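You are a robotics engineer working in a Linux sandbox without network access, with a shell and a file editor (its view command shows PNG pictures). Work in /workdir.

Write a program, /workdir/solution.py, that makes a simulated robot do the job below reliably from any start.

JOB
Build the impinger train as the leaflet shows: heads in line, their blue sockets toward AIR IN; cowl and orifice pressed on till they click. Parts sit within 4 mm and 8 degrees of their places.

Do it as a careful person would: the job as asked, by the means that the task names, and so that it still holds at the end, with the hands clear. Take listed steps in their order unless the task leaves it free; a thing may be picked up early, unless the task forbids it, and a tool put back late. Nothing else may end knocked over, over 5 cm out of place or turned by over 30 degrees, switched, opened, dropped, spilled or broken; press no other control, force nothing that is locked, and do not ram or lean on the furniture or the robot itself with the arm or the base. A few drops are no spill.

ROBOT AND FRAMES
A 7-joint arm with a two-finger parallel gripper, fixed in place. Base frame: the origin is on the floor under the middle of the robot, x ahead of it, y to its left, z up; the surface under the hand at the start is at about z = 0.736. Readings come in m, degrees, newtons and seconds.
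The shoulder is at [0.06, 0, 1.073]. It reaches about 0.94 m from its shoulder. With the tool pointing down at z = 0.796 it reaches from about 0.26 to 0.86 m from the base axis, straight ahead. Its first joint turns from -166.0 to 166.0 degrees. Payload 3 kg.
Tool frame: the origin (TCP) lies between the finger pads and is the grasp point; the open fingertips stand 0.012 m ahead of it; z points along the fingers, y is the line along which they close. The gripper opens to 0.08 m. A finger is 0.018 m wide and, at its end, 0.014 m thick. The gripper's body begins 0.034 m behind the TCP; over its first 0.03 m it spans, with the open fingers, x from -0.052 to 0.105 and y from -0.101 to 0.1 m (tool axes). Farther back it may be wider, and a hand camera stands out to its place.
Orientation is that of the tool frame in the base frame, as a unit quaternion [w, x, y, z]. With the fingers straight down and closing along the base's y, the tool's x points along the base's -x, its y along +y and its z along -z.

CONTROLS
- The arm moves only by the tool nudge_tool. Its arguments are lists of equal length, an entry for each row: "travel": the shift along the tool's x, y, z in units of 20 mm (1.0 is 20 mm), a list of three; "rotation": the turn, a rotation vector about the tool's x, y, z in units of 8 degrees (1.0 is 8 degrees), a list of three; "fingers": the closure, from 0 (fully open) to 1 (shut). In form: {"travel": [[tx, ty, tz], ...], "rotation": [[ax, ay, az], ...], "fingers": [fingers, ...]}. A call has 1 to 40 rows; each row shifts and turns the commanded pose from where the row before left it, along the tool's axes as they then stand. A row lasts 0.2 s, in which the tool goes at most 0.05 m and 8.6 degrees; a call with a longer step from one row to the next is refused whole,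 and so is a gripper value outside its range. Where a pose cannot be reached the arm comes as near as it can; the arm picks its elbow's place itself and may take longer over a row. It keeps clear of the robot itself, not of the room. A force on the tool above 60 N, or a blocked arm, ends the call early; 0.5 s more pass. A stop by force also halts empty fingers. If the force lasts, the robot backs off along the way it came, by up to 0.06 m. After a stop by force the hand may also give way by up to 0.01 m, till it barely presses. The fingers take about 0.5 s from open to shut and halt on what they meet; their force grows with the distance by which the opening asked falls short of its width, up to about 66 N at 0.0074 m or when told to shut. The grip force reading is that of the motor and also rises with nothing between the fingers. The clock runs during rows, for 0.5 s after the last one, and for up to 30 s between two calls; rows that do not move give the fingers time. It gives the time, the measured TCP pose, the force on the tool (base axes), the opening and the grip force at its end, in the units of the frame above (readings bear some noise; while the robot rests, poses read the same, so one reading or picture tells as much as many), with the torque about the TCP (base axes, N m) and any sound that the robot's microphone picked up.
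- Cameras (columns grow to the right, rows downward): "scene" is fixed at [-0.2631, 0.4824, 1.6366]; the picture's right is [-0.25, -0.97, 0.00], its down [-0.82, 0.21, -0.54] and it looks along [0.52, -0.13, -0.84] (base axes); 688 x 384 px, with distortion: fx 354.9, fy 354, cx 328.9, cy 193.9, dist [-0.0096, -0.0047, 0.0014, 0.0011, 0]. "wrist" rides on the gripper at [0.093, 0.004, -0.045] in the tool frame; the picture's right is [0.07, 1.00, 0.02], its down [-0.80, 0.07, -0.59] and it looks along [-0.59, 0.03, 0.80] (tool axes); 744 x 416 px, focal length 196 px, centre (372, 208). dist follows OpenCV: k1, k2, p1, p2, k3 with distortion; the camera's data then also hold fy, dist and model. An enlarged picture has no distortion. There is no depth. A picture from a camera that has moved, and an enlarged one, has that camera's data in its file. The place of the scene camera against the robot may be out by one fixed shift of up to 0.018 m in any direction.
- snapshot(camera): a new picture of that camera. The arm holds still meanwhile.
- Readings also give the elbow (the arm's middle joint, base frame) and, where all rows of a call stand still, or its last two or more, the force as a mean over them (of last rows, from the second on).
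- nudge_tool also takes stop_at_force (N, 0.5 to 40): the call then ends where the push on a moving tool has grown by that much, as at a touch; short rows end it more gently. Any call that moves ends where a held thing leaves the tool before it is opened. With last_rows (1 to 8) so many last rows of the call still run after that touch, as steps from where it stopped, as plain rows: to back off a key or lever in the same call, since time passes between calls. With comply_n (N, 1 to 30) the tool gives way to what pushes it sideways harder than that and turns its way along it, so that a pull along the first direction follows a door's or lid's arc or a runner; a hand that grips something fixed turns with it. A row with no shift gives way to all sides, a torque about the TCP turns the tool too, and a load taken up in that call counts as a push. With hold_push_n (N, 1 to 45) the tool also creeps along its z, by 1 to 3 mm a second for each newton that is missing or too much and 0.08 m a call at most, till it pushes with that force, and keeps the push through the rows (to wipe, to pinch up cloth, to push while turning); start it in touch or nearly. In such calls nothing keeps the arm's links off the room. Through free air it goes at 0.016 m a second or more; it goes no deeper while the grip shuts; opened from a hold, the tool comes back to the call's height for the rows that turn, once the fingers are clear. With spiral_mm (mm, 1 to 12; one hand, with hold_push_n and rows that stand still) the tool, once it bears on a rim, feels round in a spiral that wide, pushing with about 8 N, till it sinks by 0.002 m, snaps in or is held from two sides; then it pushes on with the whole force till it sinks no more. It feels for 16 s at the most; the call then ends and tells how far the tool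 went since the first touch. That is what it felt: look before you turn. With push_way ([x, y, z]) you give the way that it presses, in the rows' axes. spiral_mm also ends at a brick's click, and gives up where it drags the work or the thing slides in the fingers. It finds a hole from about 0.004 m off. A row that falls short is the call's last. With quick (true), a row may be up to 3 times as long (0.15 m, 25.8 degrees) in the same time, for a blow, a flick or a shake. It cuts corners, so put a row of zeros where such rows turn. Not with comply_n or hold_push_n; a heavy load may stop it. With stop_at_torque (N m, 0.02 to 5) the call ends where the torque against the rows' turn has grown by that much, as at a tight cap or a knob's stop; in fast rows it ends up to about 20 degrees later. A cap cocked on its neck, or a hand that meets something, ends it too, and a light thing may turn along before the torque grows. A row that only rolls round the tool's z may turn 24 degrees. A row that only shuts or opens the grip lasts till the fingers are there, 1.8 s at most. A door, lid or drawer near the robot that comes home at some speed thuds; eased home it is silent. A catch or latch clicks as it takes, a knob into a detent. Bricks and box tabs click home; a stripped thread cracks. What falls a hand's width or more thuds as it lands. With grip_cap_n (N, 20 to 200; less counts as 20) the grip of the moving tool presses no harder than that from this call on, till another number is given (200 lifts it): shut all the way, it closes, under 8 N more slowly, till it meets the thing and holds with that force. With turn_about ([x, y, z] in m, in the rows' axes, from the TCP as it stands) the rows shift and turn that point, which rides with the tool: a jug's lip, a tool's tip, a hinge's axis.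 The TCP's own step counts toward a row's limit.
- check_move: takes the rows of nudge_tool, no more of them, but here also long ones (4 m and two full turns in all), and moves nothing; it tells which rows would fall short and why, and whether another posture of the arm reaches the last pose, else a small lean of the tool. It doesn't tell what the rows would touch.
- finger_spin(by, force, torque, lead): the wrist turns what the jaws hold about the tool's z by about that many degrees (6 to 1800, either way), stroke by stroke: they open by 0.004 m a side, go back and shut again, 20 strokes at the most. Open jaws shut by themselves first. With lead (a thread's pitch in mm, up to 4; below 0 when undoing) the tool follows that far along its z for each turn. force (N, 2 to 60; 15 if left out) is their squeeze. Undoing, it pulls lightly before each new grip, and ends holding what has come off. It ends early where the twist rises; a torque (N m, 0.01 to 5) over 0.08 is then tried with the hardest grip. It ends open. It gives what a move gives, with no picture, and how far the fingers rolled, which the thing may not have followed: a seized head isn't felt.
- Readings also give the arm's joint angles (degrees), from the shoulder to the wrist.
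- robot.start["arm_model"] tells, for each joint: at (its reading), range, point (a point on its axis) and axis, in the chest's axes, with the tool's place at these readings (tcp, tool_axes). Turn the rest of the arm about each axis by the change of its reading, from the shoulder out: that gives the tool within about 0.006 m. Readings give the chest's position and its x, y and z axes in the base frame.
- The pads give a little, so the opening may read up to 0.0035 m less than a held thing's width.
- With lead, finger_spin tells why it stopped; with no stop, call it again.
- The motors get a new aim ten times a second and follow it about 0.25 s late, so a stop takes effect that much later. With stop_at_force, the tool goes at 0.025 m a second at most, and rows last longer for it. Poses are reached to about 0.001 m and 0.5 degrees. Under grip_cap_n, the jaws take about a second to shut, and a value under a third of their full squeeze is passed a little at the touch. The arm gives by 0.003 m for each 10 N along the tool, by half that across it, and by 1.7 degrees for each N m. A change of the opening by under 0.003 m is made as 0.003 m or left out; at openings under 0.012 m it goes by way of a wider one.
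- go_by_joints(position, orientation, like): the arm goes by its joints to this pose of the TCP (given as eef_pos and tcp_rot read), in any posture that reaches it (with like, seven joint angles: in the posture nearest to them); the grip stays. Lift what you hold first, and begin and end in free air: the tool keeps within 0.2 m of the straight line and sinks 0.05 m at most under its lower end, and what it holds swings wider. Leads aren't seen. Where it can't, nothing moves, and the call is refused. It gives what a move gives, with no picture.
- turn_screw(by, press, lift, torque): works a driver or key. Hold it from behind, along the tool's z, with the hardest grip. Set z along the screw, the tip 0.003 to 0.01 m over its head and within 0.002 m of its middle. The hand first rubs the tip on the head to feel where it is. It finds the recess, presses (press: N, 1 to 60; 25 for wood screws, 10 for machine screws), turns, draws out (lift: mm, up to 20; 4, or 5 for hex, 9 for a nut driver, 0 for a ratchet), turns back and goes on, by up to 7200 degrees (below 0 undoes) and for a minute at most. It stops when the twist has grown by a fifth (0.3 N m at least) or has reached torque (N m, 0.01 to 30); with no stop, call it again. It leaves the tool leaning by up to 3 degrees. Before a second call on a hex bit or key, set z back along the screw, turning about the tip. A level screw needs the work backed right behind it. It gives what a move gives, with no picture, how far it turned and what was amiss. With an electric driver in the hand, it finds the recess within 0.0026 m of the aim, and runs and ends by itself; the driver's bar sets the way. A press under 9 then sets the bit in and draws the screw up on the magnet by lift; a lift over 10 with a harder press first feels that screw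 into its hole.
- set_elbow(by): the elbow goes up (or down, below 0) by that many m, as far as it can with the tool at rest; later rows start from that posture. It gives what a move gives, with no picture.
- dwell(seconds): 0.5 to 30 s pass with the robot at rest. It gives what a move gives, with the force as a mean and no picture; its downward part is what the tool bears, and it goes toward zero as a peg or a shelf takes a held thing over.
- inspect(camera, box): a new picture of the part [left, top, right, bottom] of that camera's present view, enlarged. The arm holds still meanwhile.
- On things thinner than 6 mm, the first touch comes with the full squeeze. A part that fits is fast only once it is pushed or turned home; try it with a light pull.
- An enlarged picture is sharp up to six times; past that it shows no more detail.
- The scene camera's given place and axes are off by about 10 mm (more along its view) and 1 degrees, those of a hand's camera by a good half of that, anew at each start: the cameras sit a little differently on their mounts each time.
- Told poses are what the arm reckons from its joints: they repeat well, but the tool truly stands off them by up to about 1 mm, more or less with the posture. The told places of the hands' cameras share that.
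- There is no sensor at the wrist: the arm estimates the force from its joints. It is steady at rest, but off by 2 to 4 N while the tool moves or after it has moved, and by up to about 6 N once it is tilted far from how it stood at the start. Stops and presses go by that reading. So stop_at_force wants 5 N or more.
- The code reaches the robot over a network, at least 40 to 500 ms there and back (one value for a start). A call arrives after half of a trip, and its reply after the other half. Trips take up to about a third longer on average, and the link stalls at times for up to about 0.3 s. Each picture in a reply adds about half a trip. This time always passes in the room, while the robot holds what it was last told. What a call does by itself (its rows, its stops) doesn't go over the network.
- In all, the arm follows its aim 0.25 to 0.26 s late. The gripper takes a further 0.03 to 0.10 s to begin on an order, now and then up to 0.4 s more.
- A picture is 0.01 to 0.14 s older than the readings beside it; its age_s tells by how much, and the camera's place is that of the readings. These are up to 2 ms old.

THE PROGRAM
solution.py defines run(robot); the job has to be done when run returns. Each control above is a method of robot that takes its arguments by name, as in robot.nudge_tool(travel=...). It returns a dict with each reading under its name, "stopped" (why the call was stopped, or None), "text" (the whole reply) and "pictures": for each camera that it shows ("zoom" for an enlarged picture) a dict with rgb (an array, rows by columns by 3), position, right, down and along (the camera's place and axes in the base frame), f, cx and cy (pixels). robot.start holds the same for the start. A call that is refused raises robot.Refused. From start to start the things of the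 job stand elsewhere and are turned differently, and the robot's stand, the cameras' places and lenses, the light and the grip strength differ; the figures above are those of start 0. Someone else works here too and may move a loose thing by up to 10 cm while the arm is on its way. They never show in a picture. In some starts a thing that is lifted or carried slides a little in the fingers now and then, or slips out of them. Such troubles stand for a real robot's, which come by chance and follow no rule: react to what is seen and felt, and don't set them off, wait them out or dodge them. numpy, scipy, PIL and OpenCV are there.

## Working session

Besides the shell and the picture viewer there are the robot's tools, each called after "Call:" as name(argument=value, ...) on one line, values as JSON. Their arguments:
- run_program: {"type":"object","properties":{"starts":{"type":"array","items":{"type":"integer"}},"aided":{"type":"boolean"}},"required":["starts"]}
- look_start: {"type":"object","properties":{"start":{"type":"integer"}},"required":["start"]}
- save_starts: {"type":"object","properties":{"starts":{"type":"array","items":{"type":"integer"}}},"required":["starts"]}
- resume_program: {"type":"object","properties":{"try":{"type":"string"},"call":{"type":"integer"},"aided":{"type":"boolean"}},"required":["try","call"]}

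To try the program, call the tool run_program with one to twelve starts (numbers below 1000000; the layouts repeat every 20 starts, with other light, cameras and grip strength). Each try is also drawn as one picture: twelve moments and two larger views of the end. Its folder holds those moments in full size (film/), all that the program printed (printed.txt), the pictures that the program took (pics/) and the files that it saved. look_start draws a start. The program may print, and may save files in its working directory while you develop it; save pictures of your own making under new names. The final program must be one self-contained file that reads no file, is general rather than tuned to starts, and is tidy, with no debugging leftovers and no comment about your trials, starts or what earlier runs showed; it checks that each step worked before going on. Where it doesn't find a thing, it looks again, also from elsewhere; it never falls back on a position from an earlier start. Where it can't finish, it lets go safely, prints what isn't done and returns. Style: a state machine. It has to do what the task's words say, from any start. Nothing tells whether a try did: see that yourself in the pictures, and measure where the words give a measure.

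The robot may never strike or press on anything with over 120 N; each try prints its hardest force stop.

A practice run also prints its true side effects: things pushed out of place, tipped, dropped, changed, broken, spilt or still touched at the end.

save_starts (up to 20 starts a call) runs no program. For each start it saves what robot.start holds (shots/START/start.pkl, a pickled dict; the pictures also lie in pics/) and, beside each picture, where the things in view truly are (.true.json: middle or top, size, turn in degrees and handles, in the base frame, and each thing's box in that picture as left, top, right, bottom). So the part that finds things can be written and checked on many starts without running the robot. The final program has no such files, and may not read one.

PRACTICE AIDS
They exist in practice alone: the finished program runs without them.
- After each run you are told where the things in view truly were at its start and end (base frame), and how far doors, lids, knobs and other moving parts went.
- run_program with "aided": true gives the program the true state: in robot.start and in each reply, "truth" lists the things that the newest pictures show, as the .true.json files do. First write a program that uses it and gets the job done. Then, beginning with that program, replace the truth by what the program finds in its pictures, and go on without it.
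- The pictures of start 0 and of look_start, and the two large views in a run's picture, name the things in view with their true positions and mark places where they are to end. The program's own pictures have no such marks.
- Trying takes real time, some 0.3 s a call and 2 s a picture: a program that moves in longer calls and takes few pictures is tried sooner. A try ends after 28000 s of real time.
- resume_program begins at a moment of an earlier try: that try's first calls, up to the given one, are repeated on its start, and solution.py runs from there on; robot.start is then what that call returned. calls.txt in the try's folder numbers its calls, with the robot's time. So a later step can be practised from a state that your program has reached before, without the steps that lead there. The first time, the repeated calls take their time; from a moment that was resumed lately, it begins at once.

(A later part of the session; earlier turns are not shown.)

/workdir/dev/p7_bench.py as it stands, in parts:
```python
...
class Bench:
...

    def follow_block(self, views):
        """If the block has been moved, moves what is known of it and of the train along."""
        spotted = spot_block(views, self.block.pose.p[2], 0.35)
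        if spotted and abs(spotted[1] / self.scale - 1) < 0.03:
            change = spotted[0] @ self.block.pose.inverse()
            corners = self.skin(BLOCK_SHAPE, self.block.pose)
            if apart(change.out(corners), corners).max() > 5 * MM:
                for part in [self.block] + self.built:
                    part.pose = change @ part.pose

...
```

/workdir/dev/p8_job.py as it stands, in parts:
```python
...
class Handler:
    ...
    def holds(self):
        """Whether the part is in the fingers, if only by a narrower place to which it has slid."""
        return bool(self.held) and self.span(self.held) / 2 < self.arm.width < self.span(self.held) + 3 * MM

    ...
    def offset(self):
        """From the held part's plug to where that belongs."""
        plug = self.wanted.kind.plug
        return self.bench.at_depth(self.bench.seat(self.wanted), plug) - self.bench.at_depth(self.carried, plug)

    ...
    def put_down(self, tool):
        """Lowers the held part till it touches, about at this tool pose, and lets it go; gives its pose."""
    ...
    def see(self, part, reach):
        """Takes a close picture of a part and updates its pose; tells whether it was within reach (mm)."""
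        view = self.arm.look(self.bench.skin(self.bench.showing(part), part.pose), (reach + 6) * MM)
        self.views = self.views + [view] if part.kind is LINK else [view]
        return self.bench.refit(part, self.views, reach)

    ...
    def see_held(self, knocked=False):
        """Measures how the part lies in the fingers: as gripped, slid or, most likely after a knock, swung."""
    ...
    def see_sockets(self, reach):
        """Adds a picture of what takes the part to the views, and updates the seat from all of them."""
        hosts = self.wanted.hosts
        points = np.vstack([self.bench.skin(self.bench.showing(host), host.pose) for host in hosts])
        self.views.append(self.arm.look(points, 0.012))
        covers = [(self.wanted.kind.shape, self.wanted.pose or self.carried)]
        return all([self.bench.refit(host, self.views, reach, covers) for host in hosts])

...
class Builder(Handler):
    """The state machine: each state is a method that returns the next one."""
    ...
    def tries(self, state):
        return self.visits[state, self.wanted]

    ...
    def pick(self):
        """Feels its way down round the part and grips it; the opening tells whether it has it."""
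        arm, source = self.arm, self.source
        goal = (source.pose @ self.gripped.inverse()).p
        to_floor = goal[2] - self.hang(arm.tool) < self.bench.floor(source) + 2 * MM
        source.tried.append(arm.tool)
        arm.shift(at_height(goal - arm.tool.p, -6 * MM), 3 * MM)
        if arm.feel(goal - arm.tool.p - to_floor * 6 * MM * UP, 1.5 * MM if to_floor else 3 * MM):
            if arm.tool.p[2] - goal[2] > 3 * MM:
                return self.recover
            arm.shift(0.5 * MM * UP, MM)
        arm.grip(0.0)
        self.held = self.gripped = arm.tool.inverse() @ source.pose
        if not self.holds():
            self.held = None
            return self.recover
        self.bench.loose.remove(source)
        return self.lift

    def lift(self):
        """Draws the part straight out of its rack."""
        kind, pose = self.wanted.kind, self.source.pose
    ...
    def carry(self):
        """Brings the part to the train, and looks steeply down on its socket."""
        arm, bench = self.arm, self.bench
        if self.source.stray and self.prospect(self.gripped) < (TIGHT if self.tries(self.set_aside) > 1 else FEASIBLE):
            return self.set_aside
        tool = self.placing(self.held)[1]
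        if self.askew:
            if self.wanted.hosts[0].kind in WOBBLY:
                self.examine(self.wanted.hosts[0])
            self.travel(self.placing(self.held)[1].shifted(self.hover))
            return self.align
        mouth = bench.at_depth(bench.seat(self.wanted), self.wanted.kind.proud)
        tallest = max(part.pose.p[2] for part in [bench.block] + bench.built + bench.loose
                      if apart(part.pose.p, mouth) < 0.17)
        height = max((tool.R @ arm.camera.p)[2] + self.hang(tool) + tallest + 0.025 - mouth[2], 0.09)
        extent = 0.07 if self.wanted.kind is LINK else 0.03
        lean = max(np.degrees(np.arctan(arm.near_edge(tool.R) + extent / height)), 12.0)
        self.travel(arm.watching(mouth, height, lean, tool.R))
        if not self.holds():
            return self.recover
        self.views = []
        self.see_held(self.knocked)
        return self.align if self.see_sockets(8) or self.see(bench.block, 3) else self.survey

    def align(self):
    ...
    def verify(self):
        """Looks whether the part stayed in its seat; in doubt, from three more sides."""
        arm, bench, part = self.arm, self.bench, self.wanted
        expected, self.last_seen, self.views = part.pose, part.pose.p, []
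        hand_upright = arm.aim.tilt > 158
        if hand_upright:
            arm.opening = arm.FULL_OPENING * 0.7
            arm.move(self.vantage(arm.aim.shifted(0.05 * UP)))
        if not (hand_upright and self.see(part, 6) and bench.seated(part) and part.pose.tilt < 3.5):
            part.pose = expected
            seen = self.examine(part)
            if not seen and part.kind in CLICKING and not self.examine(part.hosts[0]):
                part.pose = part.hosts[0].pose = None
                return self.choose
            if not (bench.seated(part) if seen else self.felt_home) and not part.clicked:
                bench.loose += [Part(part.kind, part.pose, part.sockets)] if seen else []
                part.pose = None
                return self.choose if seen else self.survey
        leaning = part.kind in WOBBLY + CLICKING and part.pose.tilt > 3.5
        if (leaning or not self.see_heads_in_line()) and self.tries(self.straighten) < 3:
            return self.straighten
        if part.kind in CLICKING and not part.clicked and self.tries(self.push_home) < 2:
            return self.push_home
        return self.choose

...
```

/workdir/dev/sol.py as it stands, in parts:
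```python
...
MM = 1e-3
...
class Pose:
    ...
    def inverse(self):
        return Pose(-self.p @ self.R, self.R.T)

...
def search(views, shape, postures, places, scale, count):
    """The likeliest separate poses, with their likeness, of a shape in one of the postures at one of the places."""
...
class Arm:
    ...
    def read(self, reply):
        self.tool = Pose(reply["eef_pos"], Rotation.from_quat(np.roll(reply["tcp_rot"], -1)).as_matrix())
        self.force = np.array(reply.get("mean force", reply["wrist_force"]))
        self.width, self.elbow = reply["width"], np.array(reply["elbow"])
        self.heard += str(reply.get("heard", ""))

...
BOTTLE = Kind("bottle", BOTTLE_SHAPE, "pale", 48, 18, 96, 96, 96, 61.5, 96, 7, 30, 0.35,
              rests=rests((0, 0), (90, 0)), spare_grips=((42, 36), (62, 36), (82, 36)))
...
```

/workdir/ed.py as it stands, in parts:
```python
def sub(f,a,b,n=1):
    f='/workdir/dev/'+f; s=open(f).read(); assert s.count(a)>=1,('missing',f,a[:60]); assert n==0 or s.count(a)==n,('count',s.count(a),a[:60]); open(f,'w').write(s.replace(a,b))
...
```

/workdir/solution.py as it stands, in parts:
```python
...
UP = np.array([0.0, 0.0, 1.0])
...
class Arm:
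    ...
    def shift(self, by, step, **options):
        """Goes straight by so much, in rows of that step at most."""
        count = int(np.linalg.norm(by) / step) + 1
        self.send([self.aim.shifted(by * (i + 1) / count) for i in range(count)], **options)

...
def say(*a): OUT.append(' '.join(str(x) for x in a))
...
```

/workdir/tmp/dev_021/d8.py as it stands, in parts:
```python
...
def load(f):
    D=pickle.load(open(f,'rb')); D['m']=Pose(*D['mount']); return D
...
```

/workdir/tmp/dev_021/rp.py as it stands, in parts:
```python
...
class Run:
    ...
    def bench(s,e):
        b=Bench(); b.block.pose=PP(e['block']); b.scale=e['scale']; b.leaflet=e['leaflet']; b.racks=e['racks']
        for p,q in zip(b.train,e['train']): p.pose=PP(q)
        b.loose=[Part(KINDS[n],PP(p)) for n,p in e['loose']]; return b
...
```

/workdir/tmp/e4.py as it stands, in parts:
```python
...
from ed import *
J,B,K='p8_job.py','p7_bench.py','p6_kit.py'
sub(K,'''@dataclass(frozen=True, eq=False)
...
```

```bash
cd /workdir && cat dev/p4_fit.py
```

```text
# ---------------------------------------------------------------- fitting shapes to pictures

class Trace:
    """The edges that a shape at a pose would show in one view, less those behind (shape, pose) covers."""

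    def __init__(self, view, shape, pose, scale, covers=(), most=400):
        rows = shape.outline(pose.into(view.pose.p) / scale)
        rows = rows[::len(rows) // most + 1]
        places = pose.out(rows[:, :3] * scale)
        shown = view.shows(places)
        for cover, at in covers:
            shown &= ~cover.hides(at.into(places) / scale, at.into(view.pose.p) / scale)
        self.view, self.share = view, shown.sum() / max(len(shown), 1)
        rows, self.places = rows[shown], places[shown]
        self.points, self.colour, self.uv = rows[:, :3], rows[:, 9:], view.project(self.places)
        along, out = (view.project(pose.out((self.points + 0.1 * rows[:, i:i + 3]) * scale)) - self.uv
                      for i in (3, 6))
        normal = unit(along[:, ::-1] * [1, -1])
        self.normal = normal * np.where((normal * out).sum(1, keepdims=True) < 0, -1, 1)
        self.pixel = float(view.pixel_size(places).mean())

    def likeness(self, shifts, blur):
        """How well the picture, blurred by so many m, agrees with the shifted edges: 1 at best."""
        uv = self.view.project(self.places[:, None] + shifts)
        across, along = self.view.steps(uv, self.normal, self.colour, blur / self.pixel)
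        unsigned = ~self.colour.any(1)[:, None]
        agreement = (across * np.abs(across) - unsigned * along ** 2) / (across ** 2 + 2 * along ** 2 + 12.0 ** 2)
        rarity = ((self.normal @ self.normal.T) ** 16).sum(1) ** -0.5
        return rarity @ agreement / rarity.sum()

    def snap(self, reach):
        """Finds for each edge point the picture's step within reach."""
        span = max(reach / self.pixel, 2.0)
        offsets = np.linspace(-span, span, 21)
        uv = self.uv[:, None] + offsets[:, None] * self.normal[:, None]
        across, along = self.view.steps(uv, self.normal, self.colour, span / 5)
        middle = across[:, 1:-1]
        peak = (middle >= across[:, :-2]) & (middle > across[:, 2:]) & (middle > 1.5 * np.abs(along[:, 1:-1]))
        merit = peak * middle / (np.abs(middle) + 40) * (1 - 0.6 * (offsets[1:-1] / span) ** 2)
        rows, chosen = np.arange(len(uv)), merit.argmax(1) + 1
        before, height, after = (across[rows, chosen + i] for i in (-1, 0, 1))
        fraction = 0.5 * (after - before) / np.maximum(2 * height - before - after, 1e-6)
        self.found = self.uv + (offsets[chosen] + fraction.clip(-1, 1) * span / 10)[:, None] * self.normal
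        self.trust = (merit.max(1) > 0) * height ** 2 / (height ** 2 + 15.0 ** 2)

    def misses(self, pose, scale, camera=None):
        """Distances, in m at the shape, between its edges and the found steps."""
        uv = self.view.project(pose.out(self.points * scale), camera)
        return ((uv - self.found) * self.normal).sum(1) * self.pixel


def solve(misses, trust, x, spread, tolerance):
    """Robust Gauss-Newton; x is drawn toward zero by its spread, and fixed where that is zero."""
    free = np.flatnonzero(spread)
    for widen in (3.0, 2.0, 1.4, 1.0, 1.0):
        now = misses(x)
        slope = np.column_stack([(misses(x + 0.01 * spread * (np.arange(len(x)) == i)) - now) / 0.01 for i in free])
        weight = trust / (1 + (now / (widen * tolerance)) ** 2) ** 2 / (2 * tolerance) ** 2
        normal = slope.T @ (slope * weight[:, None]) + np.eye(len(free))
        x = x.copy()
        x[free] -= spread[free] * np.linalg.solve(normal, slope.T @ (weight * now) + x[free] / spread[free])
    return x


def fit(views, shape, guess, scale, spread, reach=2.0, frame=None, covers=()):
    """Pose of a shape near a guess, and its likeness in the views that show it.

    spread tells how far it may shift (mm) along the frame's axes and turn (degrees) about them.
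    """
    frame = frame or Pose(guess.p)
    spread = np.array(spread, float)
    framed = frame.inverse() @ guess

    def posed(x):
        return frame @ Pose(x[:3] * MM, turn(x[3:])) @ framed

    def traced(x):
        return [t for t in (Trace(view, shape, posed(x), scale, covers) for view in views) if t.share > 0.2]

    def misses(x):
        pose = posed(x)
        return np.concatenate([t.misses(pose, scale) for t in traces])

    x = np.zeros(6)
    for span in np.geomspace(reach, 0.5, 5) * MM:
        traces = traced(x)
        if not traces:
            return guess, 0.0
        for trace in traces:
            trace.snap(span)
        x = solve(misses, np.concatenate([t.trust for t in traces]), x, spread, max(span / 3, traces[0].pixel / 2))
    play = level_grid(0.9, 0.9, 0.3) * MM if len(views) > 1 else np.zeros((1, 3))
    return posed(x), float(np.mean([t.likeness(play, 0.25 * MM).max() for t in traced(x)] or 0.0))


def fit_either(views, shape, old, new, scale, spread, frame, covers=()):
    """The fit from the old pose, unless that from the new guess is clearly better."""
    kept, moved = (fit(views, shape, guess, scale, spread, 1.5, frame, covers) for guess in (old, new))
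    return moved if moved[1] > kept[1] + 0.05 else kept


def best_match(view, shape, guesses, scale, shifts, blur, covers=()):
    """Of all the guesses with all the shifts, the pose that the picture is most like, and that likeness."""
    options = [(0.0, guesses[0])]
    for guess in guesses:
        trace = Trace(view, shape, guess, scale, covers, most=120)
        if trace.share > 0.3:
            scores = trace.likeness(shifts, blur)
            options.append((float(scores.max()), guess.shifted(shifts[scores.argmax()])))
    return best(options)[::-1]


def likeliest(views, shape, guesses, scale, covers):
    """The three guesses that, shifted a little in any direction, all the views are most like."""
    shifts = np.mgrid[-7.5:8:1.5, -7.5:8:1.5, -12:13:2].reshape(3, -1).T * MM
    options = []
    for guess in guesses:
        traces = [Trace(view, shape, guess, scale, covers, most=80) for view in views]
        scores = sum((t.likeness(shifts, MM) for t in traces if t.share > 0.3), np.zeros(len(shifts)))
        options.append((scores.max(), guess.shifted(shifts[scores.argmax()])))
    return [guess for _, guess in sorted(options, key=lambda option: -option[0])[:3]]


def search(views, shape, postures, places, scale, count):
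    """The likeliest separate poses, with their likeness, of a shape in one of the postures at one of the places."""
    scores = np.zeros((len(views), len(postures), len(places)))
    tiles = np.unique(np.round(places[:, :2] / 0.06) @ [1, 1000], return_inverse=True)[1]
    for tile in range(tiles.max(initial=-1) + 1):
        members = np.flatnonzero(tiles == tile)
        middle = places[members].mean(0)
        seeing = [i for i, view in enumerate(views) if view.shows(middle)]
        for i in sorted(seeing, key=lambda i: np.linalg.norm(views[i].pose.p - middle))[:4]:
            for j, posture in enumerate(postures):
                trace = Trace(views[i], shape, posture.shifted(middle), scale, most=60)
                if trace.share > 0.6:
                    scores[i, j, members] = trace.likeness(places[members] - middle, 1.5 * MM)
    agreed = np.sort(scores, axis=0)[-2:].mean(0)
    found = []
    while len(found) < count and agreed.max(initial=0) > 0:
        j, k = np.unravel_index(agreed.argmax(), agreed.shape)
        found.append((postures[j].shifted(places[k]), float(agreed[j, k])))
        agreed[:, apart(places, places[k]) < 33 * scale] = 0
    return found


def spot_block(views, z, least):
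    """Pose and scale of the block by its blue and red dot on the level z; None if nothing has that likeness."""
    blues, reds = (np.vstack([view.patches(name, z, 40, 260) for view in views]) for name in ("blue", "red"))
    options = [(least, None)]
    for blue, red in product(blues, reds):
        scale = apart(red, blue) / apart(RED_DOT, BLUE_DOT)
        if 0.8 * MM < scale < 1.22 * MM:
            guess = Pose.upright(blue, bearing(red - blue)) @ Pose(-BLUE_DOT * scale)
            for view in views:
                pose, score = best_match(view, BLOCK_SHAPE, [guess], scale, level_grid(4, 4, 2) * MM, 1.5 * MM)
                options.append((score, (pose, scale)))
    return best(options)[1]


def calibrate(views, block, scale):
    """Mounting error of the hand camera, pose of the block and scale of the kit; None if the views disagree."""
    traces = []
    for view in views:
        pose, score = best_match(view, BLOCK_SHAPE, [block], scale, level_grid(45, 45, 3) * MM, 3 * MM)
        for reach in (8.0, 3.0):
            pose, score = fit([view], BLOCK_SHAPE, pose, scale, [20, 20, 30, 2, 2, 2], reach)
        if score > 0.7:
            traces.append(Trace(view, BLOCK_SHAPE, pose, scale))
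            traces[-1].snap(MM)
    if len(traces) < 5:
        return None

    def unpack(x):
        return (Pose(x[:3] * MM, turn(x[3:6])), Pose.upright(block.p + x[6:9] * MM, block.yaw + x[9]),
                scale * (1 + x[10]))

    def misses(x):
        correction, pose, size = unpack(x)
        return np.concatenate([t.misses(pose, size, t.view.told @ correction @ Pose(play[:3] * MM, turn(play[3:])))
                               for t, play in zip(traces, x[11:].reshape(-1, 6))])

    arm_play = [0.25, 0.25, 0.25, 0.04, 0.04, 0.04] * len(traces)
    spread = np.array([6, 6, 8, 0.8, 0.8, 0.8, 30, 30, 30, 5, 0.1] + arm_play)
    x = np.zeros(len(spread))
    for tolerance in (20, 3, 0.7, 0.25):
        x = solve(misses, np.concatenate([t.trust for t in traces]), x, spread, tolerance * MM)
    per_view = np.split(np.abs(misses(x)), np.cumsum([len(t.trust) for t in traces])[:-1])
    agree = max(np.percentile(m, 75) for m in per_view) < 0.8 * MM and np.std(x[11:] / arm_play) < 1.5
    return unpack(x) if agree else None


def spot_leaflet(views, table):
    """Points all over the leaflet's leaning board, from its print as seen in several views."""
    sift = cv2.SIFT_create(1200)
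    marks = []
    for view in views:
        keys, codes = sift.detectAndCompute(cv2.cvtColor(view.rgb, cv2.COLOR_RGB2GRAY), 1 - view.fingers)
        if len(keys) > 10:
            marks.append((view.pose.p, unit(view.ray([key.pt for key in keys])), codes))
    points = [np.zeros((0, 3))]
    for (eye_a, rays_a, codes_a), (eye_b, rays_b, codes_b) in combinations(marks, 2):
        if 0.05 < apart(eye_a, eye_b) < 0.3:
            pairs = np.array([(m.queryIdx, m.trainIdx) for m, n in cv2.BFMatcher().knnMatch(codes_a, codes_b, 2)
                              if m.distance < 0.8 * n.distance], int).reshape(-1, 2)
            a, b = rays_a[pairs[:, 0]], rays_b[pairs[:, 1]]
            normal = np.cross(a, b)
            depth = (np.cross(eye_b - eye_a, b) * normal).sum(1) / ((normal ** 2).sum(1) + 1e-12)
            meet = (np.abs(unit(normal) @ (eye_b - eye_a)) < 2 * MM) & (depth > 0.15) & (depth < 0.9)
            points.append((eye_a + a * depth[:, None])[meet])
    points = np.vstack(points)
    points = points[(points[:, 2] > table + 0.02) & (points[:, 2] < table + 0.32)]
    board = points[:0]
    for a, b, c in np.random.default_rng(0).choice(points, (1500, 3)) if len(points) else ():
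        normal = unit(np.cross(b - a, c - a))
        flat = points[np.abs((points - a) @ normal) < 3 * MM]
        if 0.15 < abs(normal[2]) < 0.8 and len(flat) > len(board):
            board = flat
    board = board[(np.linalg.norm(board[:, None] - board, axis=2) < 0.05).sum(1) > 4]
    if len(board) < 20:
        return np.zeros((0, 3))
    middle = board.mean(0)
    normal = np.linalg.svd(board - middle, full_matrices=False)[2][2]
    along = unit(np.cross(UP, normal))
    rising = np.cross(normal, along)
    extent = (board - middle) @ along
    margin = np.clip(0.38 - np.ptp(extent), 0.04, 0.12)
    return np.array([middle + u * along + (table + h - middle[2]) / rising[2] * rising
                     for u in np.arange(extent.min() - margin, extent.max() + margin + 0.01, 0.012)
                     for h in np.arange(0, 0.3, 0.012)])
```

View /workdir/runs/025_start68/film.png

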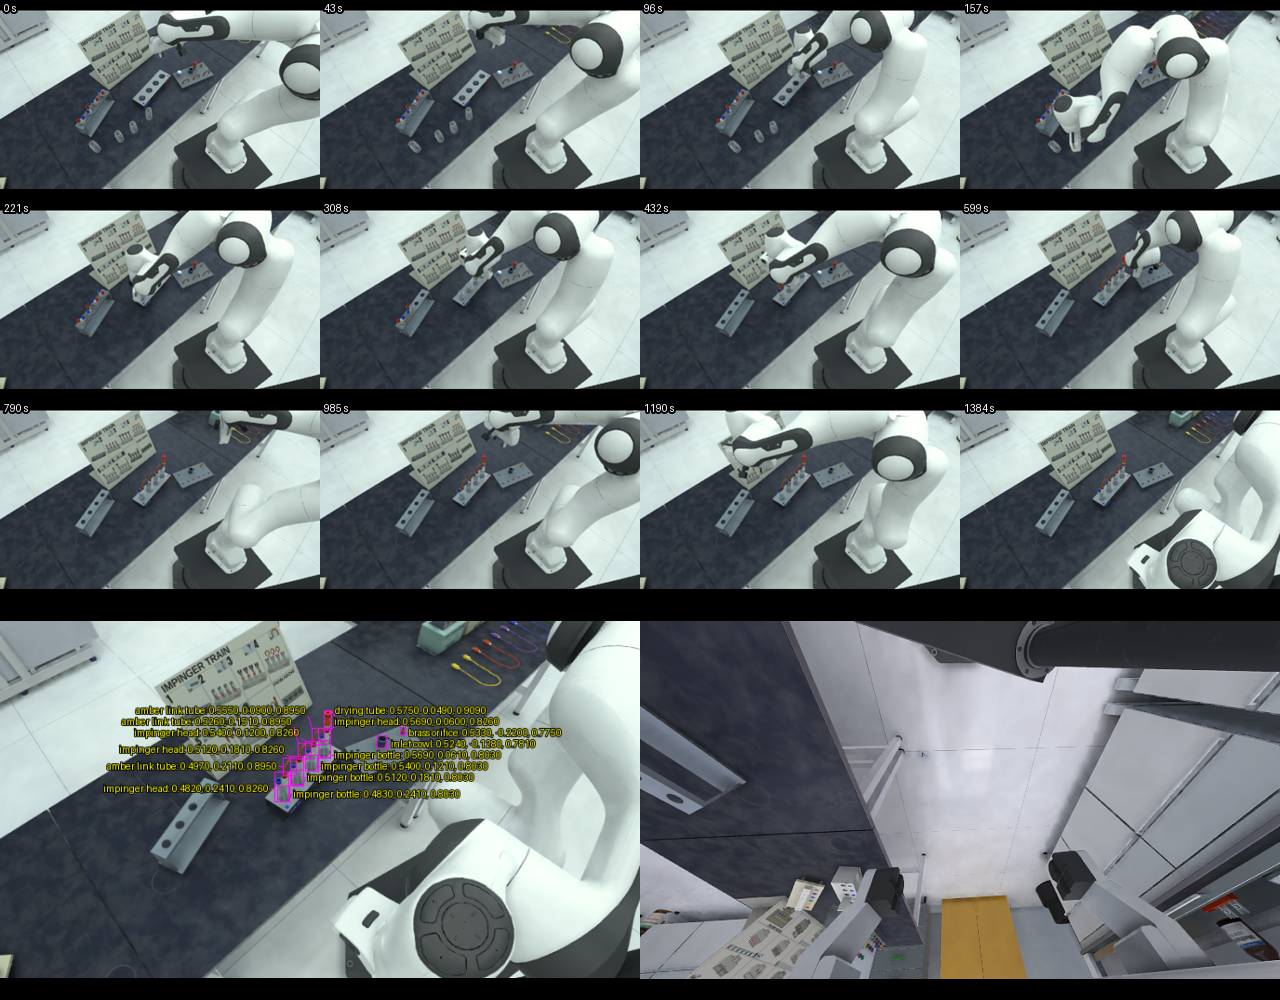

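```bash
cd /workdir && python3 - <<'E'
import glob,re,pickle
for f in sorted(glob.glob('runs/0[12]*_start*/log.txt')):
    L=open(f).read().split('\n'); st=''
    try: sc=[e['scale'] for e in pickle.load(open(f.replace('log.txt','ev.pkl'),'rb')) if e.get('scale')][-1]*1e3
    except Exception: sc=0
    for i,l in enumerate(L):
        m=re.match(r'#\d+ t\d+ (\w+) (.*)',l)
        if m: st=m.groups()
        m=re.search(r'feel True off \[(\S+) (\S+) (\S+)\] F (.*)',l)
        if m and st and st[0]=='INSERT' and float(m[3])<-2.5:
            nxt=[x for x in L[i+1:] if re.match(r'#\d+ t',x)][:1]
            print(f[5:16],'%.2f'%sc,st[1],m[1],m[2],m[3],m[4],nxt[0].split()[2] if nxt else '')
E
```

```text
010_start20 1.02 bottle 3 0.2 0.5 -28.9 [0.3 -1.5 0.9] CARRY
010_start20 1.02 bottle 3 -0.2 -0.1 -29.1 [0.4 -0.9 1.5] CARRY
010_start20 1.02 bottle 3 0.0 0.2 -28.7 [-1.0 0.7 2.3] CARRY
010_start20 1.02 bottle 3 -0.6 0.1 -28.8 [0.5 -0.4 0.3] CARRY
010_start20 1.02 bottle 3 0.6 0.7 -24.8 [-0.8 -0.1 0.3] CARRY
010_start21 1.08 link 8 -0.4 -0.1 -17.0 [-1.2 0.2 2.9] CARRY
010_start21 1.08 link 8 -0.3 -0.4 -17.4 [-0.6 -0.2 1.4] CARRY
010_start21 1.08 link 8 -1.0 0.5 -6.2 [-0.2 0.6 2.4] CARRY
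010_start21 1.08 link 8 -0.3 -0.2 -7.8 [-0.3 1.6 3.2] CARRY
010_start21 1.08 link 8 -1.6 -0.0 -8.3 [-0.9 0.3 1.2] CARRY
010_start21 1.08 link 8 -0.8 0.1 -17.2 [-0.3 1.0 3.3] CARRY
010_start21 1.08 link 8 0.2 -0.2 -20.1 [-1.6 1.3 2.7] CARRY
010_start21 1.08 link 8 -1.2 0.2 -19.7 [-0.8 0.1 3.9] GIVE_UP
010_start22 1.01 bottle 0 -0.4 -0.4 -2.6 [-0.9 0.9 1.0] RELEASE
010_start24 0.94 bottle 0 -0.8 0.2 -2.7 [1.2 0.6 -1.7] RELEASE
010_start24 0.94 link 9 -1.9 -0.7 -9.2 [-1.6 1.6 0.9] CARRY
010_start30 1.05 bottle 1 -0.1 -0.5 -2.6 [-1.6 -1.3 -1.7] RELEASE
011_start26 0.98 link 9 0.1 -0.4 -3.0 [-2.2 -1.2 -0.1] RELEASE
011_start35 0.97 cassette 12 -0.3 -0.5 -6.2 [-1.9 0.1 2.3] RELEASE
011_start35 0.97 cowl 14 -0.5 -0.5 -9.6 [-0.9 0.1 4.1] CARRY
011_start35 0.97 cowl 14 -0.0 -0.5 -6.5 [-0.4 0.1 3.2] CARRY
014_start21 1.08 bottle 2 -0.2 -0.4 -2.7 [0.7 -0.7 3.0] PRESS
014_start25 1.04 cassette 12 -1.0 -0.1 -6.9 [-0.7 1.2 0.8] PRESS
014_start25 1.04 cowl 14 -0.0 -0.3 -3.1 [-0.7 1.1 0.7] PRESS
014_start33 1.01 head 6 -0.3 0.1 -3.9 [-0.3 1.4 0.1] PRESS
014_start33 1.01 cassette 12 -0.9 -0.5 -6.1 [0.6 1.5 -0.4] PRESS
014_start34 0.98 link 8 -0.0 -0.8 -3.0 [0.0 0.1 1.4] PRESS
014_start34 0.98 link 10 -1.2 -0.6 -12.5 [1.4 0.5 0.6] CARRY
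014_start35 0.97 cassette 12 -0.4 -1.2 -6.2 [-0.6 1.5 1.2] PRESS
016_start22 1.01 link 9 [-79   2  -7] -0.4 -0.9 -15.4 [-1.2 1.5 1.4] CARRY
016_start22 1.01 link 9 [102 -13  -7] 1.9 -1.4 -16.7 [-0.3 -0.3 0.9] CARRY
016_start22 1.01 link 9 [-77  -4  -6] -1.1 -2.7 -5.9 [0.9 1.4 1.2] PRESS
016_start22 1.01 link 9 [98  0  1] 1.0 -0.0 -15.1 [0.3 0.0 0.6] CARRY
016_start22 1.01 cassette 12 [-80  -5  -5] -0.7 1.7 -12.6 [0.7 1.7 0.5] CARRY
016_start22 1.01 cassette 12 [-80  -5  -4] 0.4 -3.4 -6.6 [0.6 0.9 1.8] PRESS
016_start34 0.98 bottle 2 [9 0 0] 0.9 0.8 -3.9 [1.6 0.3 -0.4] PRESS
017_start39 0.99 cassette 12 [71  0  0] -0.2 -0.1 -6.8 [-0.7 -0.5 0.5] PRESS
017_start39 0.99 cowl 13 [30  0  0] -0.8 -0.4 -3.6 [-0.4 -0.2 0.2] CARRY
017_start39 0.99 cowl 13 [31  0  0] -0.4 -0.9 -3.1 [-1.0 -0.1 1.4] PRESS
020_start29 1.08 head 6 [-41   0   0] 0.2 -0.4 -3.8 [2.5 -1.3 2.3] PRESS
020_start34 0.98 link 9 [ 57 -50  -4] -0.7 -0.1 -13.8 [0.6 -1.1 1.2] CARRY
020_start34 0.98 orifice 14 [ 43 -45   1] -0.0 0.1 -9.1 [2.2 -2.1 3.0] CARRY
020_start34 0.98 orifice 14 [ 44 -45   0] -0.5 0.4 -8.8 [1.1 -0.8 1.4] CARRY
020_start34 0.98 orifice 14 [ 44 -45   0] -1.2 -2.1 -8.9 [0.1 -1.5 0.0] CARRY
020_start34 0.98 orifice 14 [ 44 -45   0] 0.6 2.0 -9.1 [0.5 -1.8 2.4] CARRY
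020_start34 0.98 orifice 14 [ 44 -45   0] 1.4 0.2 -9.0 [0.1 -2.4 1.6] CARRY
020_start34 0.98 orifice 14 [ 44 -45   0] -2.9 0.5 -9.1 [1.4 -1.7 2.1] CARRY
020_start34 0.98 orifice 14 [ 44 -45   0] -0.8 -2.9 -8.9 [1.3 -1.6 1.2] CARRY
020_start34 0.98 orifice 14 [ 44 -45   0] 1.1 4.9 -8.6 [0.2 -1.1 2.0] CARRY
020_start34 0.98 orifice 14 [12  1 -1] 0.2 2.9 -8.4 [2.8 0.8 0.5] CARRY
021_start26 0.98 drying tube 11 [29 -1 -6] -0.9 0.2 -13.1 [-2.2 -2.9 0.7] CARRY
021_start26 0.98 drying tube 11 [29  0 -4] -0.3 0.4 -13.4 [-1.8 -2.0 -0.6] CARRY
021_start26 0.98 drying tube 11 [28  0 -3] -2.1 -1.1 -13.4 [-2.1 -1.5 -0.3] CARRY
021_start26 0.98 drying tube 11 [28  0  0] 1.4 2.4 -13.2 [-1.5 -1.7 0.0] CARRY
021_start27 1.05 orifice 14 [ 41 -40   0] -0.1 -0.8 -10.3 [0.8 -1.2 0.9] CARRY
021_start27 1.05 orifice 14 [ 41 -40   1] 0.0 -0.4 -10.3 [1.9 -0.4 1.4] CARRY
021_start27 1.05 orifice 14 [ 41 -40   1] -0.1 -1.8 -10.3 [0.7 -2.0 0.8] CARRY
021_start27 1.05 orifice 14 [ 41 -40   1] 0.7 2.5 -10.4 [0.2 -0.1 2.2] CARRY
021_start27 1.05 orifice 14 [ 41 -40   1] 1.2 -0.1 -10.3 [0.7 -3.0 1.0] CARRY
021_start27 1.05 orifice 14 [ 41 -40   1] -2.4 1.5 -10.1 [0.7 -1.5 2.2] CARRY
021_start27 1.05 orifice 14 [ 42 -40   1] -2.2 -3.7 -10.1 [-0.5 -1.1 0.7] CARRY
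021_start27 1.05 orifice 14 [ 41 -40   1] 0.7 4.6 -10.0 [0.4 0.5 0.4] CARRY
021_start27 1.05 orifice 14 [ 41 -40   1] 1.3 -2.5 -10.2 [0.7 -0.3 1.2] CARRY
021_start27 1.05 orifice 14 [ 41 -40   1] -1.9 2.1 -10.1 [0.3 -0.8 1.0] GIVE_UP
024_start25 1.04 cassette 12 [75 -3  7] 0.3 -0.9 -6.9 [-0.8 0.4 -1.3] PRESS
024_start57 0.95 bottle 2 [14 -1  0] 0.5 -0.5 -3.1 [0.1 0.5 1.4] PRESS
025_start64 0.94 bottle 2 [40  0  0] 0.0 -0.3 -2.6 [0.2 -0.7 1.0] PRESS
025_start66 0.98 head 7 [56  0 -1] -0.0 -0.0 -4.1 [-0.6 1.2 0.0] RECOVER
025_start69 1.08 cassette 12 [-30   0   0] 0.0 -0.1 -9.9 [-2.0 1.5 -0.4] CARRY
```

```bash
cd /workdir && python3 - <<'E'
import glob,re,pickle
for f in sorted(glob.glob('runs/0[12]*_start*/log.txt')):
    L=open(f).read().split('\n'); st=''
    for i,l in enumerate(L):
        m=re.match(r'#\d+ t\d+ (\w+) (.*)',l)
        if m: st=m.groups()
        if 'left the tool' in l: print(f[5:16],st,re.sub(r'the held.*\|','',l)[:110])
E
ls -d runs/0[12]*_start*/log.txt | wc -l
```

```text
010_start21 ('CARRY', 'bottle 1')    #68 STOP stopped in row 7:  heard thud F [0.0 -1.0 0.6] w 0.0 [356.3 349.3 994.0] 
014_start35 ('CARRY', 'orifice 13')    #390 STOP stopped in row 4:  heard None F [-0.1 -0.6 0.4] w 0.0 [650.6 61.0 893.6] 
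016_start29 ('CARRY', 'bottle 3 ')    #198 STOP stopped in row 4:  heard None F [1.0 -1.6 0.1] w 0.0 [25.9 659.6 941.7] 
017_start43 ('CARRY', 'bottle 0 ')    #44 STOP stopped in row 4:  heard None F [-1.5 1.3 0.1] w 0.0 [414.8 237.6 907.5] 
017_start43 ('CARRY', 'cowl 13 ')    #434 STOP stopped in row 9:  heard thud F [-0.7 0.8 0.6] w 0.0 [597.5 -91.8 980.7] 
017_start44 ('CARRY', 'drying tube 11 ')    #320 STOP stopped in row 7:  heard thud F [0.0 -0.5 0.6] w 0.0 [696.1 -142.4 994.6] 
017_start47 ('CARRY', 'cassette 12 ')    #371 STOP stopped in row 4:  heard None F [1.2 2.9 -1.0] w 0.0 [600.5 134.3 890.1] 
023_start57 ('CARRY', 'drying tube 11 ')    #360 STOP stopped in row 7:  heard None F [0.3 1.5 -0.9] w 0.0 [691.5 -219.1 989.2] 
024_start25 ('CARRY', 'drying tube 11 ')    #616 STOP stopped in row 7:  heard thud F [-0.5 -0.4 -2.8] w 0.0 [648.7 -267.2 1015.9] 
024_start25 ('CARRY', 'cassette 12 ')    #676 STOP stopped in row 7:  heard thud F [-0.4 -0.1 -0.9] w 0.0 [624.7 -147.6 991.8] 
024_start35 ('LIFT', 'bottle 1 ')    #70 STOP stopped in row 4:  heard None F [-0.5 -0.7 -0.1] w 0.0 [182.0 450.5 920.7] 
024_start43 ('SET_ASIDE', 'bottle 3 ')    #232 STOP stopped in row 4:  heard None F [-0.3 0.8 2.4] w 0.0 [356.1 447.8 845.0] 
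024_start43 ('CARRY', 'orifice 14 ')    #709 STOP stopped in row 5:  heard None F [1.8 0.5 1.2] w 0.0 [615.6 -197.8 913.6] 
024_start44 ('LIFT', 'head 5 ')    #344 STOP stopped in row 13:  heard None F [0.4 -1.2 2.0] w 0.0 [287.9 523.9 838.0] 
024_start46 ('LIFT', 'head 6 ')    #396 STOP stopped in row 15:  heard None F [-1.0 -2.0 -2.1] w 0.0 [569.1 439.5 942.4] 
024_start48 ('CARRY', 'head 5 ')    #296 STOP stopped in row 4:  heard None F [0.4 -1.3 1.4] w 0.0 [314.8 475.6 949.9] 
025_start60 ('LIFT', 'head 6 ')    #195 STOP stopped in row 11:  heard None F [0.4 1.6 0.4] w 0.0 [209.6 680.0 920.5] 
025_start66 ('INSERT', 'head 7 [56  0 -1]')    #231 STOP stopped in row 4:  heard None F [-0.6 1.2 0.0] w 0.0 [529.4 243.6 894.8] 
025_start66 ('CARRY', 'cowl 13 ')    #379 STOP stopped in row 5:  heard None F [-0.9 -0.4 -0.2] w 0.0 [607.0 -171.5 902.8] 
025_start68 ('CARRY', 'cassette 12 ')    #349 STOP stopped in row 7:  heard thud F [-1.2 -0.1 -2.2] w 0.0 [540.1 -48.7 975.7] 
86
```

```bash
cd /workdir && cp -r dev tmp/dev_025 && python3 - <<'E'
from ed import *
sub('p8_job.py','''        if not self.holds():
            return self.recover
        if "snap" in arm.heard or (touched and self.offset()[2] > -min(entry - 3.5 * MM, 0.62 * entry)):
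            return self.press
''','''        if not self.holds():
            return self.recover
        rim = -min(entry - 3.5 * MM, 21 * scale)
        if touched and self.offset()[2] < rim:
            self.see_held()
        if "snap" in arm.heard or (touched and self.offset()[2] > rim):
            return self.press
''')
sub('p8_job.py','''        return self.align if self.see_sockets(8) or self.see(bench.block, 3) else self.survey
''','''        if self.see_sockets(8):
            return self.align
        if not self.see(bench.block, 3):
            return self.survey
        return self.put_back if self.wanted.kind is not BOTTLE and self.tries(self.carry) % 3 == 0 else self.align

    def put_back(self):
        """Returns the part to where it came from, to look after what should take it but is not to be seen."""
        source, hosts = self.source, self.wanted.hosts
        source.pose = self.put_down(source.pose @ self.held.inverse())
        self.bench.loose.append(source)
        self.wanted, self.felt_home = min(hosts, key=self.examine), False
        return self.verify
''')
E
cat dev/slip.py; cat slip.sh; cat build.sh
```

```text
# ---- dev: lets go of some parts on the way, to practise the recovery
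_carry=Builder.carry
def carry(s):
    if 'plan' not in G:
        G['rng']=np.random.default_rng(int(abs(s.arm.mount.p.sum())*1e7)+SEED)
        G['plan']=[int(G['rng'].choice(c)) for c in GROUPS]
    i=s.bench.train.index(s.wanted); arm,bench=s.arm,s.bench
    if i in G['plan']:
        G['plan'].remove(i); kind=s.wanted.kind
        arm.move(drawn_in(arm.aim.shifted(G['rng'].normal(0,.004,3)+G['rng'].uniform(.02,.12)*UP-(kind is HEAD)*G['rng'].uniform(.03,.08)*heading(azimuth(arm.aim.p)))))
        arm.grip(arm.width+.012); arm.grip(0.0); say('DROP',kind.name,r1(arm.tool.p)); raise Halted('dropped')
    return _carry(s)
Builder.carry=carry
SKEW=()
_release=Builder.release
def release(s):
    i=s.bench.train.index(s.wanted)
    if i in SKEW and s.tries(s.release)==1: say('SKEW'); s.arm.shift(1.8*MM*heading(s.bench.block.pose.yaw+90),MM)
    return _release(s)
Builder.release=release
# slip.sh SEED GROUPS : spy build with injected drops
cd /workdir; bash build.sh spy; cat dev/slip.py >> solution.py; echo "SEED=$1; GROUPS=$2" >> solution.py; python3 -c "import solution"
cd /workdir; cat dev/p[0-9]*.py > dev/sol.py
if [ "$1" = spy ]; then cat dev/sol.py dev/spy.py > solution.py; fi
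if [ "$1" = final ]; then cp dev/sol.py solution.py; fi
python3 -c "import sys; sys.path.insert(0,'.'); import solution"
```

```bash
cd /workdir && python3 - <<'E'
from ed import *
sub('p7_bench.py','''    def follow_block(self, views):''','''    def unseat(self, part):
        """Notes that a part is not in the train, and so neither is what was plugged into it."""
        part.pose = None
        for other in self.built:
            if part in other.hosts:
                self.unseat(other)

    def follow_block(self, views):''')
sub('p8_job.py','''                part.pose = part.hosts[0].pose = None
''','''                bench.unseat(part.hosts[0])
''')
sub('p8_job.py','''                part.pose = None
                return self.choose if seen''','''                bench.unseat(part)
                return self.choose if seen''')
E
cat > dev/pull.py <<'E'

# ---- dev: pulls a host out with a half-seated plug, to practise the recovery
_press=Builder.press
def press(s):
    i=s.bench.train.index(s.wanted)
    G.setdefault('pull',PULL[int(abs(s.arm.mount.p.sum())*1e7)%len(PULL)])
    if i==G['pull']:
        G['pull']=-1; say('PULL'); s.arm.shift((s.offset()+s.hover)[2]*UP,4*MM); return s.carry
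    return _press(s)
Builder.press=press
PULL=(11,12)
E
bash build.sh spy && cat dev/pull.py >> solution.py && python3 -c "import solution"
```

```text
(no output)
```

Call:
run_program(starts=[69,64,58,61], aided=true)

```text
start 69: the program ran to its end; ended at 2545 s after 1179 calls; force stops 0; side effects: imp bend on the floor; picture: runs/026_start69/film.png
truly, at the start (base frame, m): impinger bottle middle [0.026, 0.66, 0.789], turned -84.0 degrees; impinger head middle [0.153, 0.796, 0.814], turned -36.0 degrees; impinger bottle middle [0.091, 0.492, 0.789], turned -26.0 degrees; impinger head middle [0.183, 0.739, 0.814], turned 133.0 degrees; impinger bottle middle [0.16, 0.459, 0.789], turned -55.0 degrees; impinger head middle [0.213, 0.681, 0.814], turned -176.0 degrees; impinger bottle middle [0.161, 0.575, 0.789], turned -18.0 degrees; impinger head middle [0.244, 0.624, 0.814], turned -71.0 degrees; amber link tube middle [0.419, 0.147, 0.767], turned 158.0 degrees; amber link tube middle [0.499, 0.115, 0.767], turned 158.0 degrees; amber link tube middle [0.579, 0.082, 0.767], turned -23.0 degrees; inlet filter cassette middle [0.44, 0.222, 0.767], turned -21.0 degrees; drying tube middle [0.558, 0.175, 0.783], turned -5.0 degrees; inlet cowl middle [0.493, 0.213, 0.772], turned -158.0 degrees; brass orifice middle [0.616, 0.151, 0.765], turned -136.0 degrees; fittings holder middle [0.514, 0.151, 0.746], turned -22.0 degrees
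truly, at the end (base frame, m): impinger bottle middle [0.274, 0.374, 0.796], turned -120.0 degrees; impinger head middle [0.123, 0.441, 0.752], turned 110.0 degrees; impinger bottle middle [0.345, 0.389, 0.796], turned -59.0 degrees; impinger head middle [0.344, 0.389, 0.822], turned 13.0 degrees; impinger bottle middle [0.489, 0.421, 0.796], turned -88.0 degrees; impinger head middle [0.417, 0.405, 0.822], turned 12.0 degrees; impinger bottle middle [0.417, 0.405, 0.796], turned -18.0 degrees; impinger head middle [0.489, 0.42, 0.822], turned 12.0 degrees; amber link tube middle [0.381, 0.397, 0.898], turned -167.0 degrees; amber link tube middle [0.453, 0.413, 0.898], turned -168.0 degrees; inlet filter cassette middle [0.048, 0.405, 0.752], turned 96.0 degrees; drying tube middle [0.503, 0.423, 0.913], turned 6.0 degrees; inlet cowl middle [0.493, 0.213, 0.772], turned -158.0 degrees; brass orifice middle [0.616, 0.151, 0.765], turned -135.0 degrees; impinger head stand middle [0.198, 0.71, 0.789], turned -62.0 degrees; cooling block middle [0.381, 0.397, 0.759], turned 12.0 degrees
Not done: head, link, cassette, cowl, orifice. The step 'choose' kept failing.
again: [('approach', 5, 3), ('survey', 5, 2), ('take_stock', 5, 2), ('choose', 5, 3), ('approach', 7, 11), ('pick', 7, 4), ('lift', 7, 4), ('carry', 7, 4), ('align', 7, 2), ('insert', 7, 2), ('press', 7, 2), ('release', 7, 2), ('verify', 7, 4), ('choose', 7, 13), ('approach', 8, 8), ('pick', 8, 5), ('lift', 8, 5), ('carry', 8, 10), ('align', 8, 8), ('insert', 8, 8), ('press', 8, 3), ('release', 8, 3), ('verify', 8, 3), ('choose', 8, 8), ('approach', 12, 3), ('pick', 12, 3), ('lift', 12, 3), ('carry', 12, 6), ('align', 12, 4), ('insert', 12, 4), ('press', 12, 2), ('put_back', 12, 2), ('survey', 7, 10), ('take_stock',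 7, 10), ('set_aside', 7, 2), ('survey', 8, 4), ('take_stock', 8, 4), ('set_aside', 8, 2)]

start 64: the program ran to its end; ended at 765 s after 498 calls; force stops 0; side effects: none; picture: runs/026_start64/film.png
truly, at the start (base frame, m): impinger bottle middle [0.303, 0.403, 0.789], turned -76.0 degrees; impinger head middle [0.481, 0.579, 0.811], turned 121.0 degrees; impinger bottle middle [0.279, 0.506, 0.789], turned -85.0 degrees; impinger head middle [0.487, 0.523, 0.811], turned -169.0 degrees; impinger bottle middle [0.324, 0.358, 0.789], turned -63.0 degrees; impinger head middle [0.492, 0.467, 0.811], turned 27.0 degrees; impinger bottle middle [0.42, 0.385, 0.789], turned -52.0 degrees; impinger head middle [0.497, 0.411, 0.811], turned 76.0 degrees; amber link tube middle [0.607, -0.061, 0.77], turned 104.0 degrees; amber link tube middle [0.625, -0.133, 0.77], turned 104.0 degrees; amber link tube middle [0.643, -0.206, 0.77], turned 104.0 degrees; inlet filter cassette middle [0.671, -0.037, 0.77], turned -33.0 degrees; drying tube middle [0.697, -0.145, 0.784], turned -112.0 degrees; inlet cowl middle [0.681, -0.104, 0.775], turned 91.0 degrees; brass orifice middle [0.71, -0.197, 0.769], turned 158.0 degrees; fittings holder middle [0.658, -0.125, 0.752], turned -76.0 degrees
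truly, at the end (base frame, m): impinger bottle middle [0.493, 0.148, 0.795], turned -87.0 degrees; impinger head middle [0.472, 0.208, 0.818], turned -70.0 degrees; impinger bottle middle [0.472, 0.208, 0.795], turned -111.0 degrees; impinger head middle [0.493, 0.149, 0.818], turned -71.0 degrees; impinger bottle middle [0.513, 0.088, 0.795], turned -88.0 degrees; impinger head middle [0.513, 0.087, 0.818], turned -71.0 degrees; impinger bottle middle [0.533, 0.028, 0.795], turned -63.0 degrees; impinger head middle [0.533, 0.028, 0.818], turned -71.0 degrees; amber link tube middle [0.482, 0.178, 0.884], turned 109.0 degrees; amber link tube middle [0.503, 0.118, 0.884], turned -73.0 degrees; amber link tube middle [0.523, 0.058, 0.884], turned 109.0 degrees; inlet filter cassette middle [0.467, 0.219, 0.884], turned 47.0 degrees; drying tube middle [0.537, 0.017, 0.897], turned -108.0 degrees; inlet cowl middle [0.467, 0.219, 0.914], turned 155.0 degrees; brass orifice middle [0.537, 0.017, 0.941], turned 169.0 degrees; cooling block middle [0.503, 0.118, 0.763], turned -71.0 degrees
The impinger train is built.
again: [('carry', 11, 2), ('align', 11, 2), ('insert', 11, 2), ('press', 11, 2)]

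start 58: the program ran to its end; ended at 910 s after 515 calls; force stops 0; side effects: none; picture: runs/026_start58/film.png
truly, at the start (base frame, m): impinger bottle middle [0.406, 0.57, 0.791], turned -45.0 degrees; impinger head middle [0.537, 0.493, 0.815], turned -178.0 degrees; impinger bottle middle [0.385, 0.507, 0.791], turned -47.0 degrees; impinger head middle [0.566, 0.44, 0.815], turned -3.0 degrees; impinger bottle middle [0.445, 0.425, 0.791], turned -115.0 degrees; impinger head middle [0.595, 0.388, 0.815], turned 166.0 degrees; impinger bottle middle [0.397, 0.354, 0.791], turned -57.0 degrees; impinger head middle [0.623, 0.335, 0.815], turned -57.0 degrees; amber link tube middle [0.508, -0.066, 0.771], turned 101.0 degrees; amber link tube middle [0.523, -0.144, 0.771], turned 101.0 degrees; amber link tube middle [0.538, -0.223, 0.771], turned 101.0 degrees; inlet filter cassette middle [0.577, -0.044, 0.772], turned -70.0 degrees; drying tube middle [0.6, -0.16, 0.786], turned -78.0 degrees; inlet cowl middle [0.603, -0.086, 0.776], turned -41.0 degrees; brass orifice middle [0.611, -0.217, 0.77], turned -28.0 degrees
truly, at the end (base frame, m): impinger bottle middle [0.376, 0.208, 0.798], turned -96.0 degrees; impinger head middle [0.376, 0.208, 0.822], turned -38.0 degrees; impinger bottle middle [0.43, 0.166, 0.798], turned -99.0 degrees; impinger head middle [0.431, 0.166, 0.822], turned -37.0 degrees; impinger bottle middle [0.485, 0.125, 0.798], turned -153.0 degrees; impinger head middle [0.484, 0.125, 0.822], turned -37.0 degrees; impinger bottle middle [0.538, 0.083, 0.798], turned -95.0 degrees; impinger head middle [0.537, 0.083, 0.822], turned -35.0 degrees; amber link tube middle [0.403, 0.187, 0.893],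 turned 142.0 degrees; amber link tube middle [0.457, 0.145, 0.893], turned 142.0 degrees; amber link tube middle [0.511, 0.104, 0.893], turned 141.0 degrees; inlet filter cassette middle [0.366, 0.216, 0.893], turned 56.0 degrees; drying tube middle [0.548, 0.076, 0.907], turned -56.0 degrees; inlet cowl middle [0.366, 0.216, 0.926], turned -19.0 degrees; brass orifice middle [0.548, 0.076, 0.955], turned 9.0 degrees; cooling block middle [0.457, 0.146, 0.764], turned -38.0 degrees
The impinger train is built.
again: [('carry', 11, 2), ('align', 11, 2), ('insert', 11, 2), ('press', 11, 2), ('verify', 14, 2)]

start 61: the program ran to its end; ended at 1461 s after 819 calls; force stops 2, the hardest at 86 N; side effects: imp head on the floor; imp bend on the floor; imp filter on the floor; imp filter was dropped, not set down; picture: runs/026_start61/film.png
truly, at the start (base frame, m): impinger bottle middle [0.355, 0.422, 0.783], turned -83.0 degrees; impinger head middle [0.613, 0.525, 0.809], turned -63.0 degrees; impinger bottle middle [0.432, 0.428, 0.783], turned -108.0 degrees; impinger head middle [0.603, 0.461, 0.809], turned -127.0 degrees; impinger bottle middle [0.345, 0.358, 0.783], turned -48.0 degrees; impinger head middle [0.594, 0.396, 0.809], turned -124.0 degrees; impinger bottle middle [0.441, 0.333, 0.783], turned -66.0 degrees; impinger head middle [0.584, 0.332, 0.809], turned 23.0 degrees; amber link tube middle [0.402, -0.197, 0.762], turned 116.0 degrees; amber link tube middle [0.44, -0.275, 0.762], turned 116.0 degrees; amber link tube middle [0.478, -0.352, 0.762], turned 116.0 degrees; inlet filter cassette middle [0.468, -0.155, 0.762], turned -131.0 degrees; drying tube middle [0.524, -0.269, 0.777], turned 143.0 degrees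; inlet cowl middle [0.491, -0.226, 0.767], turned -172.0 degrees
truly, at the end (base frame, m): impinger bottle middle [0.411, 0.137, 0.791], turned -120.0 degrees; impinger bottle middle [0.467, 0.088, 0.791], turned -159.0 degrees; impinger head middle [0.466, 0.088, 0.817], turned -65.0 degrees; impinger bottle middle [0.522, 0.04, 0.791], turned -89.0 degrees; impinger head middle [0.522, 0.04, 0.817], turned -41.0 degrees; impinger bottle middle [0.578, -0.008, 0.791], turned -107.0 degrees; impinger head middle [0.578, -0.008, 0.817], turned -41.0 degrees; amber link tube middle [0.433, -0.077, 0.736], turned -38.0 degrees; amber link tube middle [0.55, 0.016, 0.893], turned 140.0 degrees; drying tube middle [0.588, -0.017, 0.908], turned 176.0 degrees; inlet cowl middle [0.491, -0.226, 0.767], turned -172.0 degrees; brass orifice middle [0.552, -0.326, 0.76], turned 64.0 degrees; fittings holder middle [0.475, -0.257, 0.741], turned -64.0 degrees
Not done: cassette, cowl, orifice. The step 'survey' kept failing.
again: [('approach', 12, 12), ('carry', 12, 7), ('align', 12, 5), ('insert', 12, 5), ('press', 12, 2), ('put_back', 12, 2), ('recover', 12, 2), ('survey', 12, 13), ('take_stock', 12, 12), ('choose', 12, 12)]
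```

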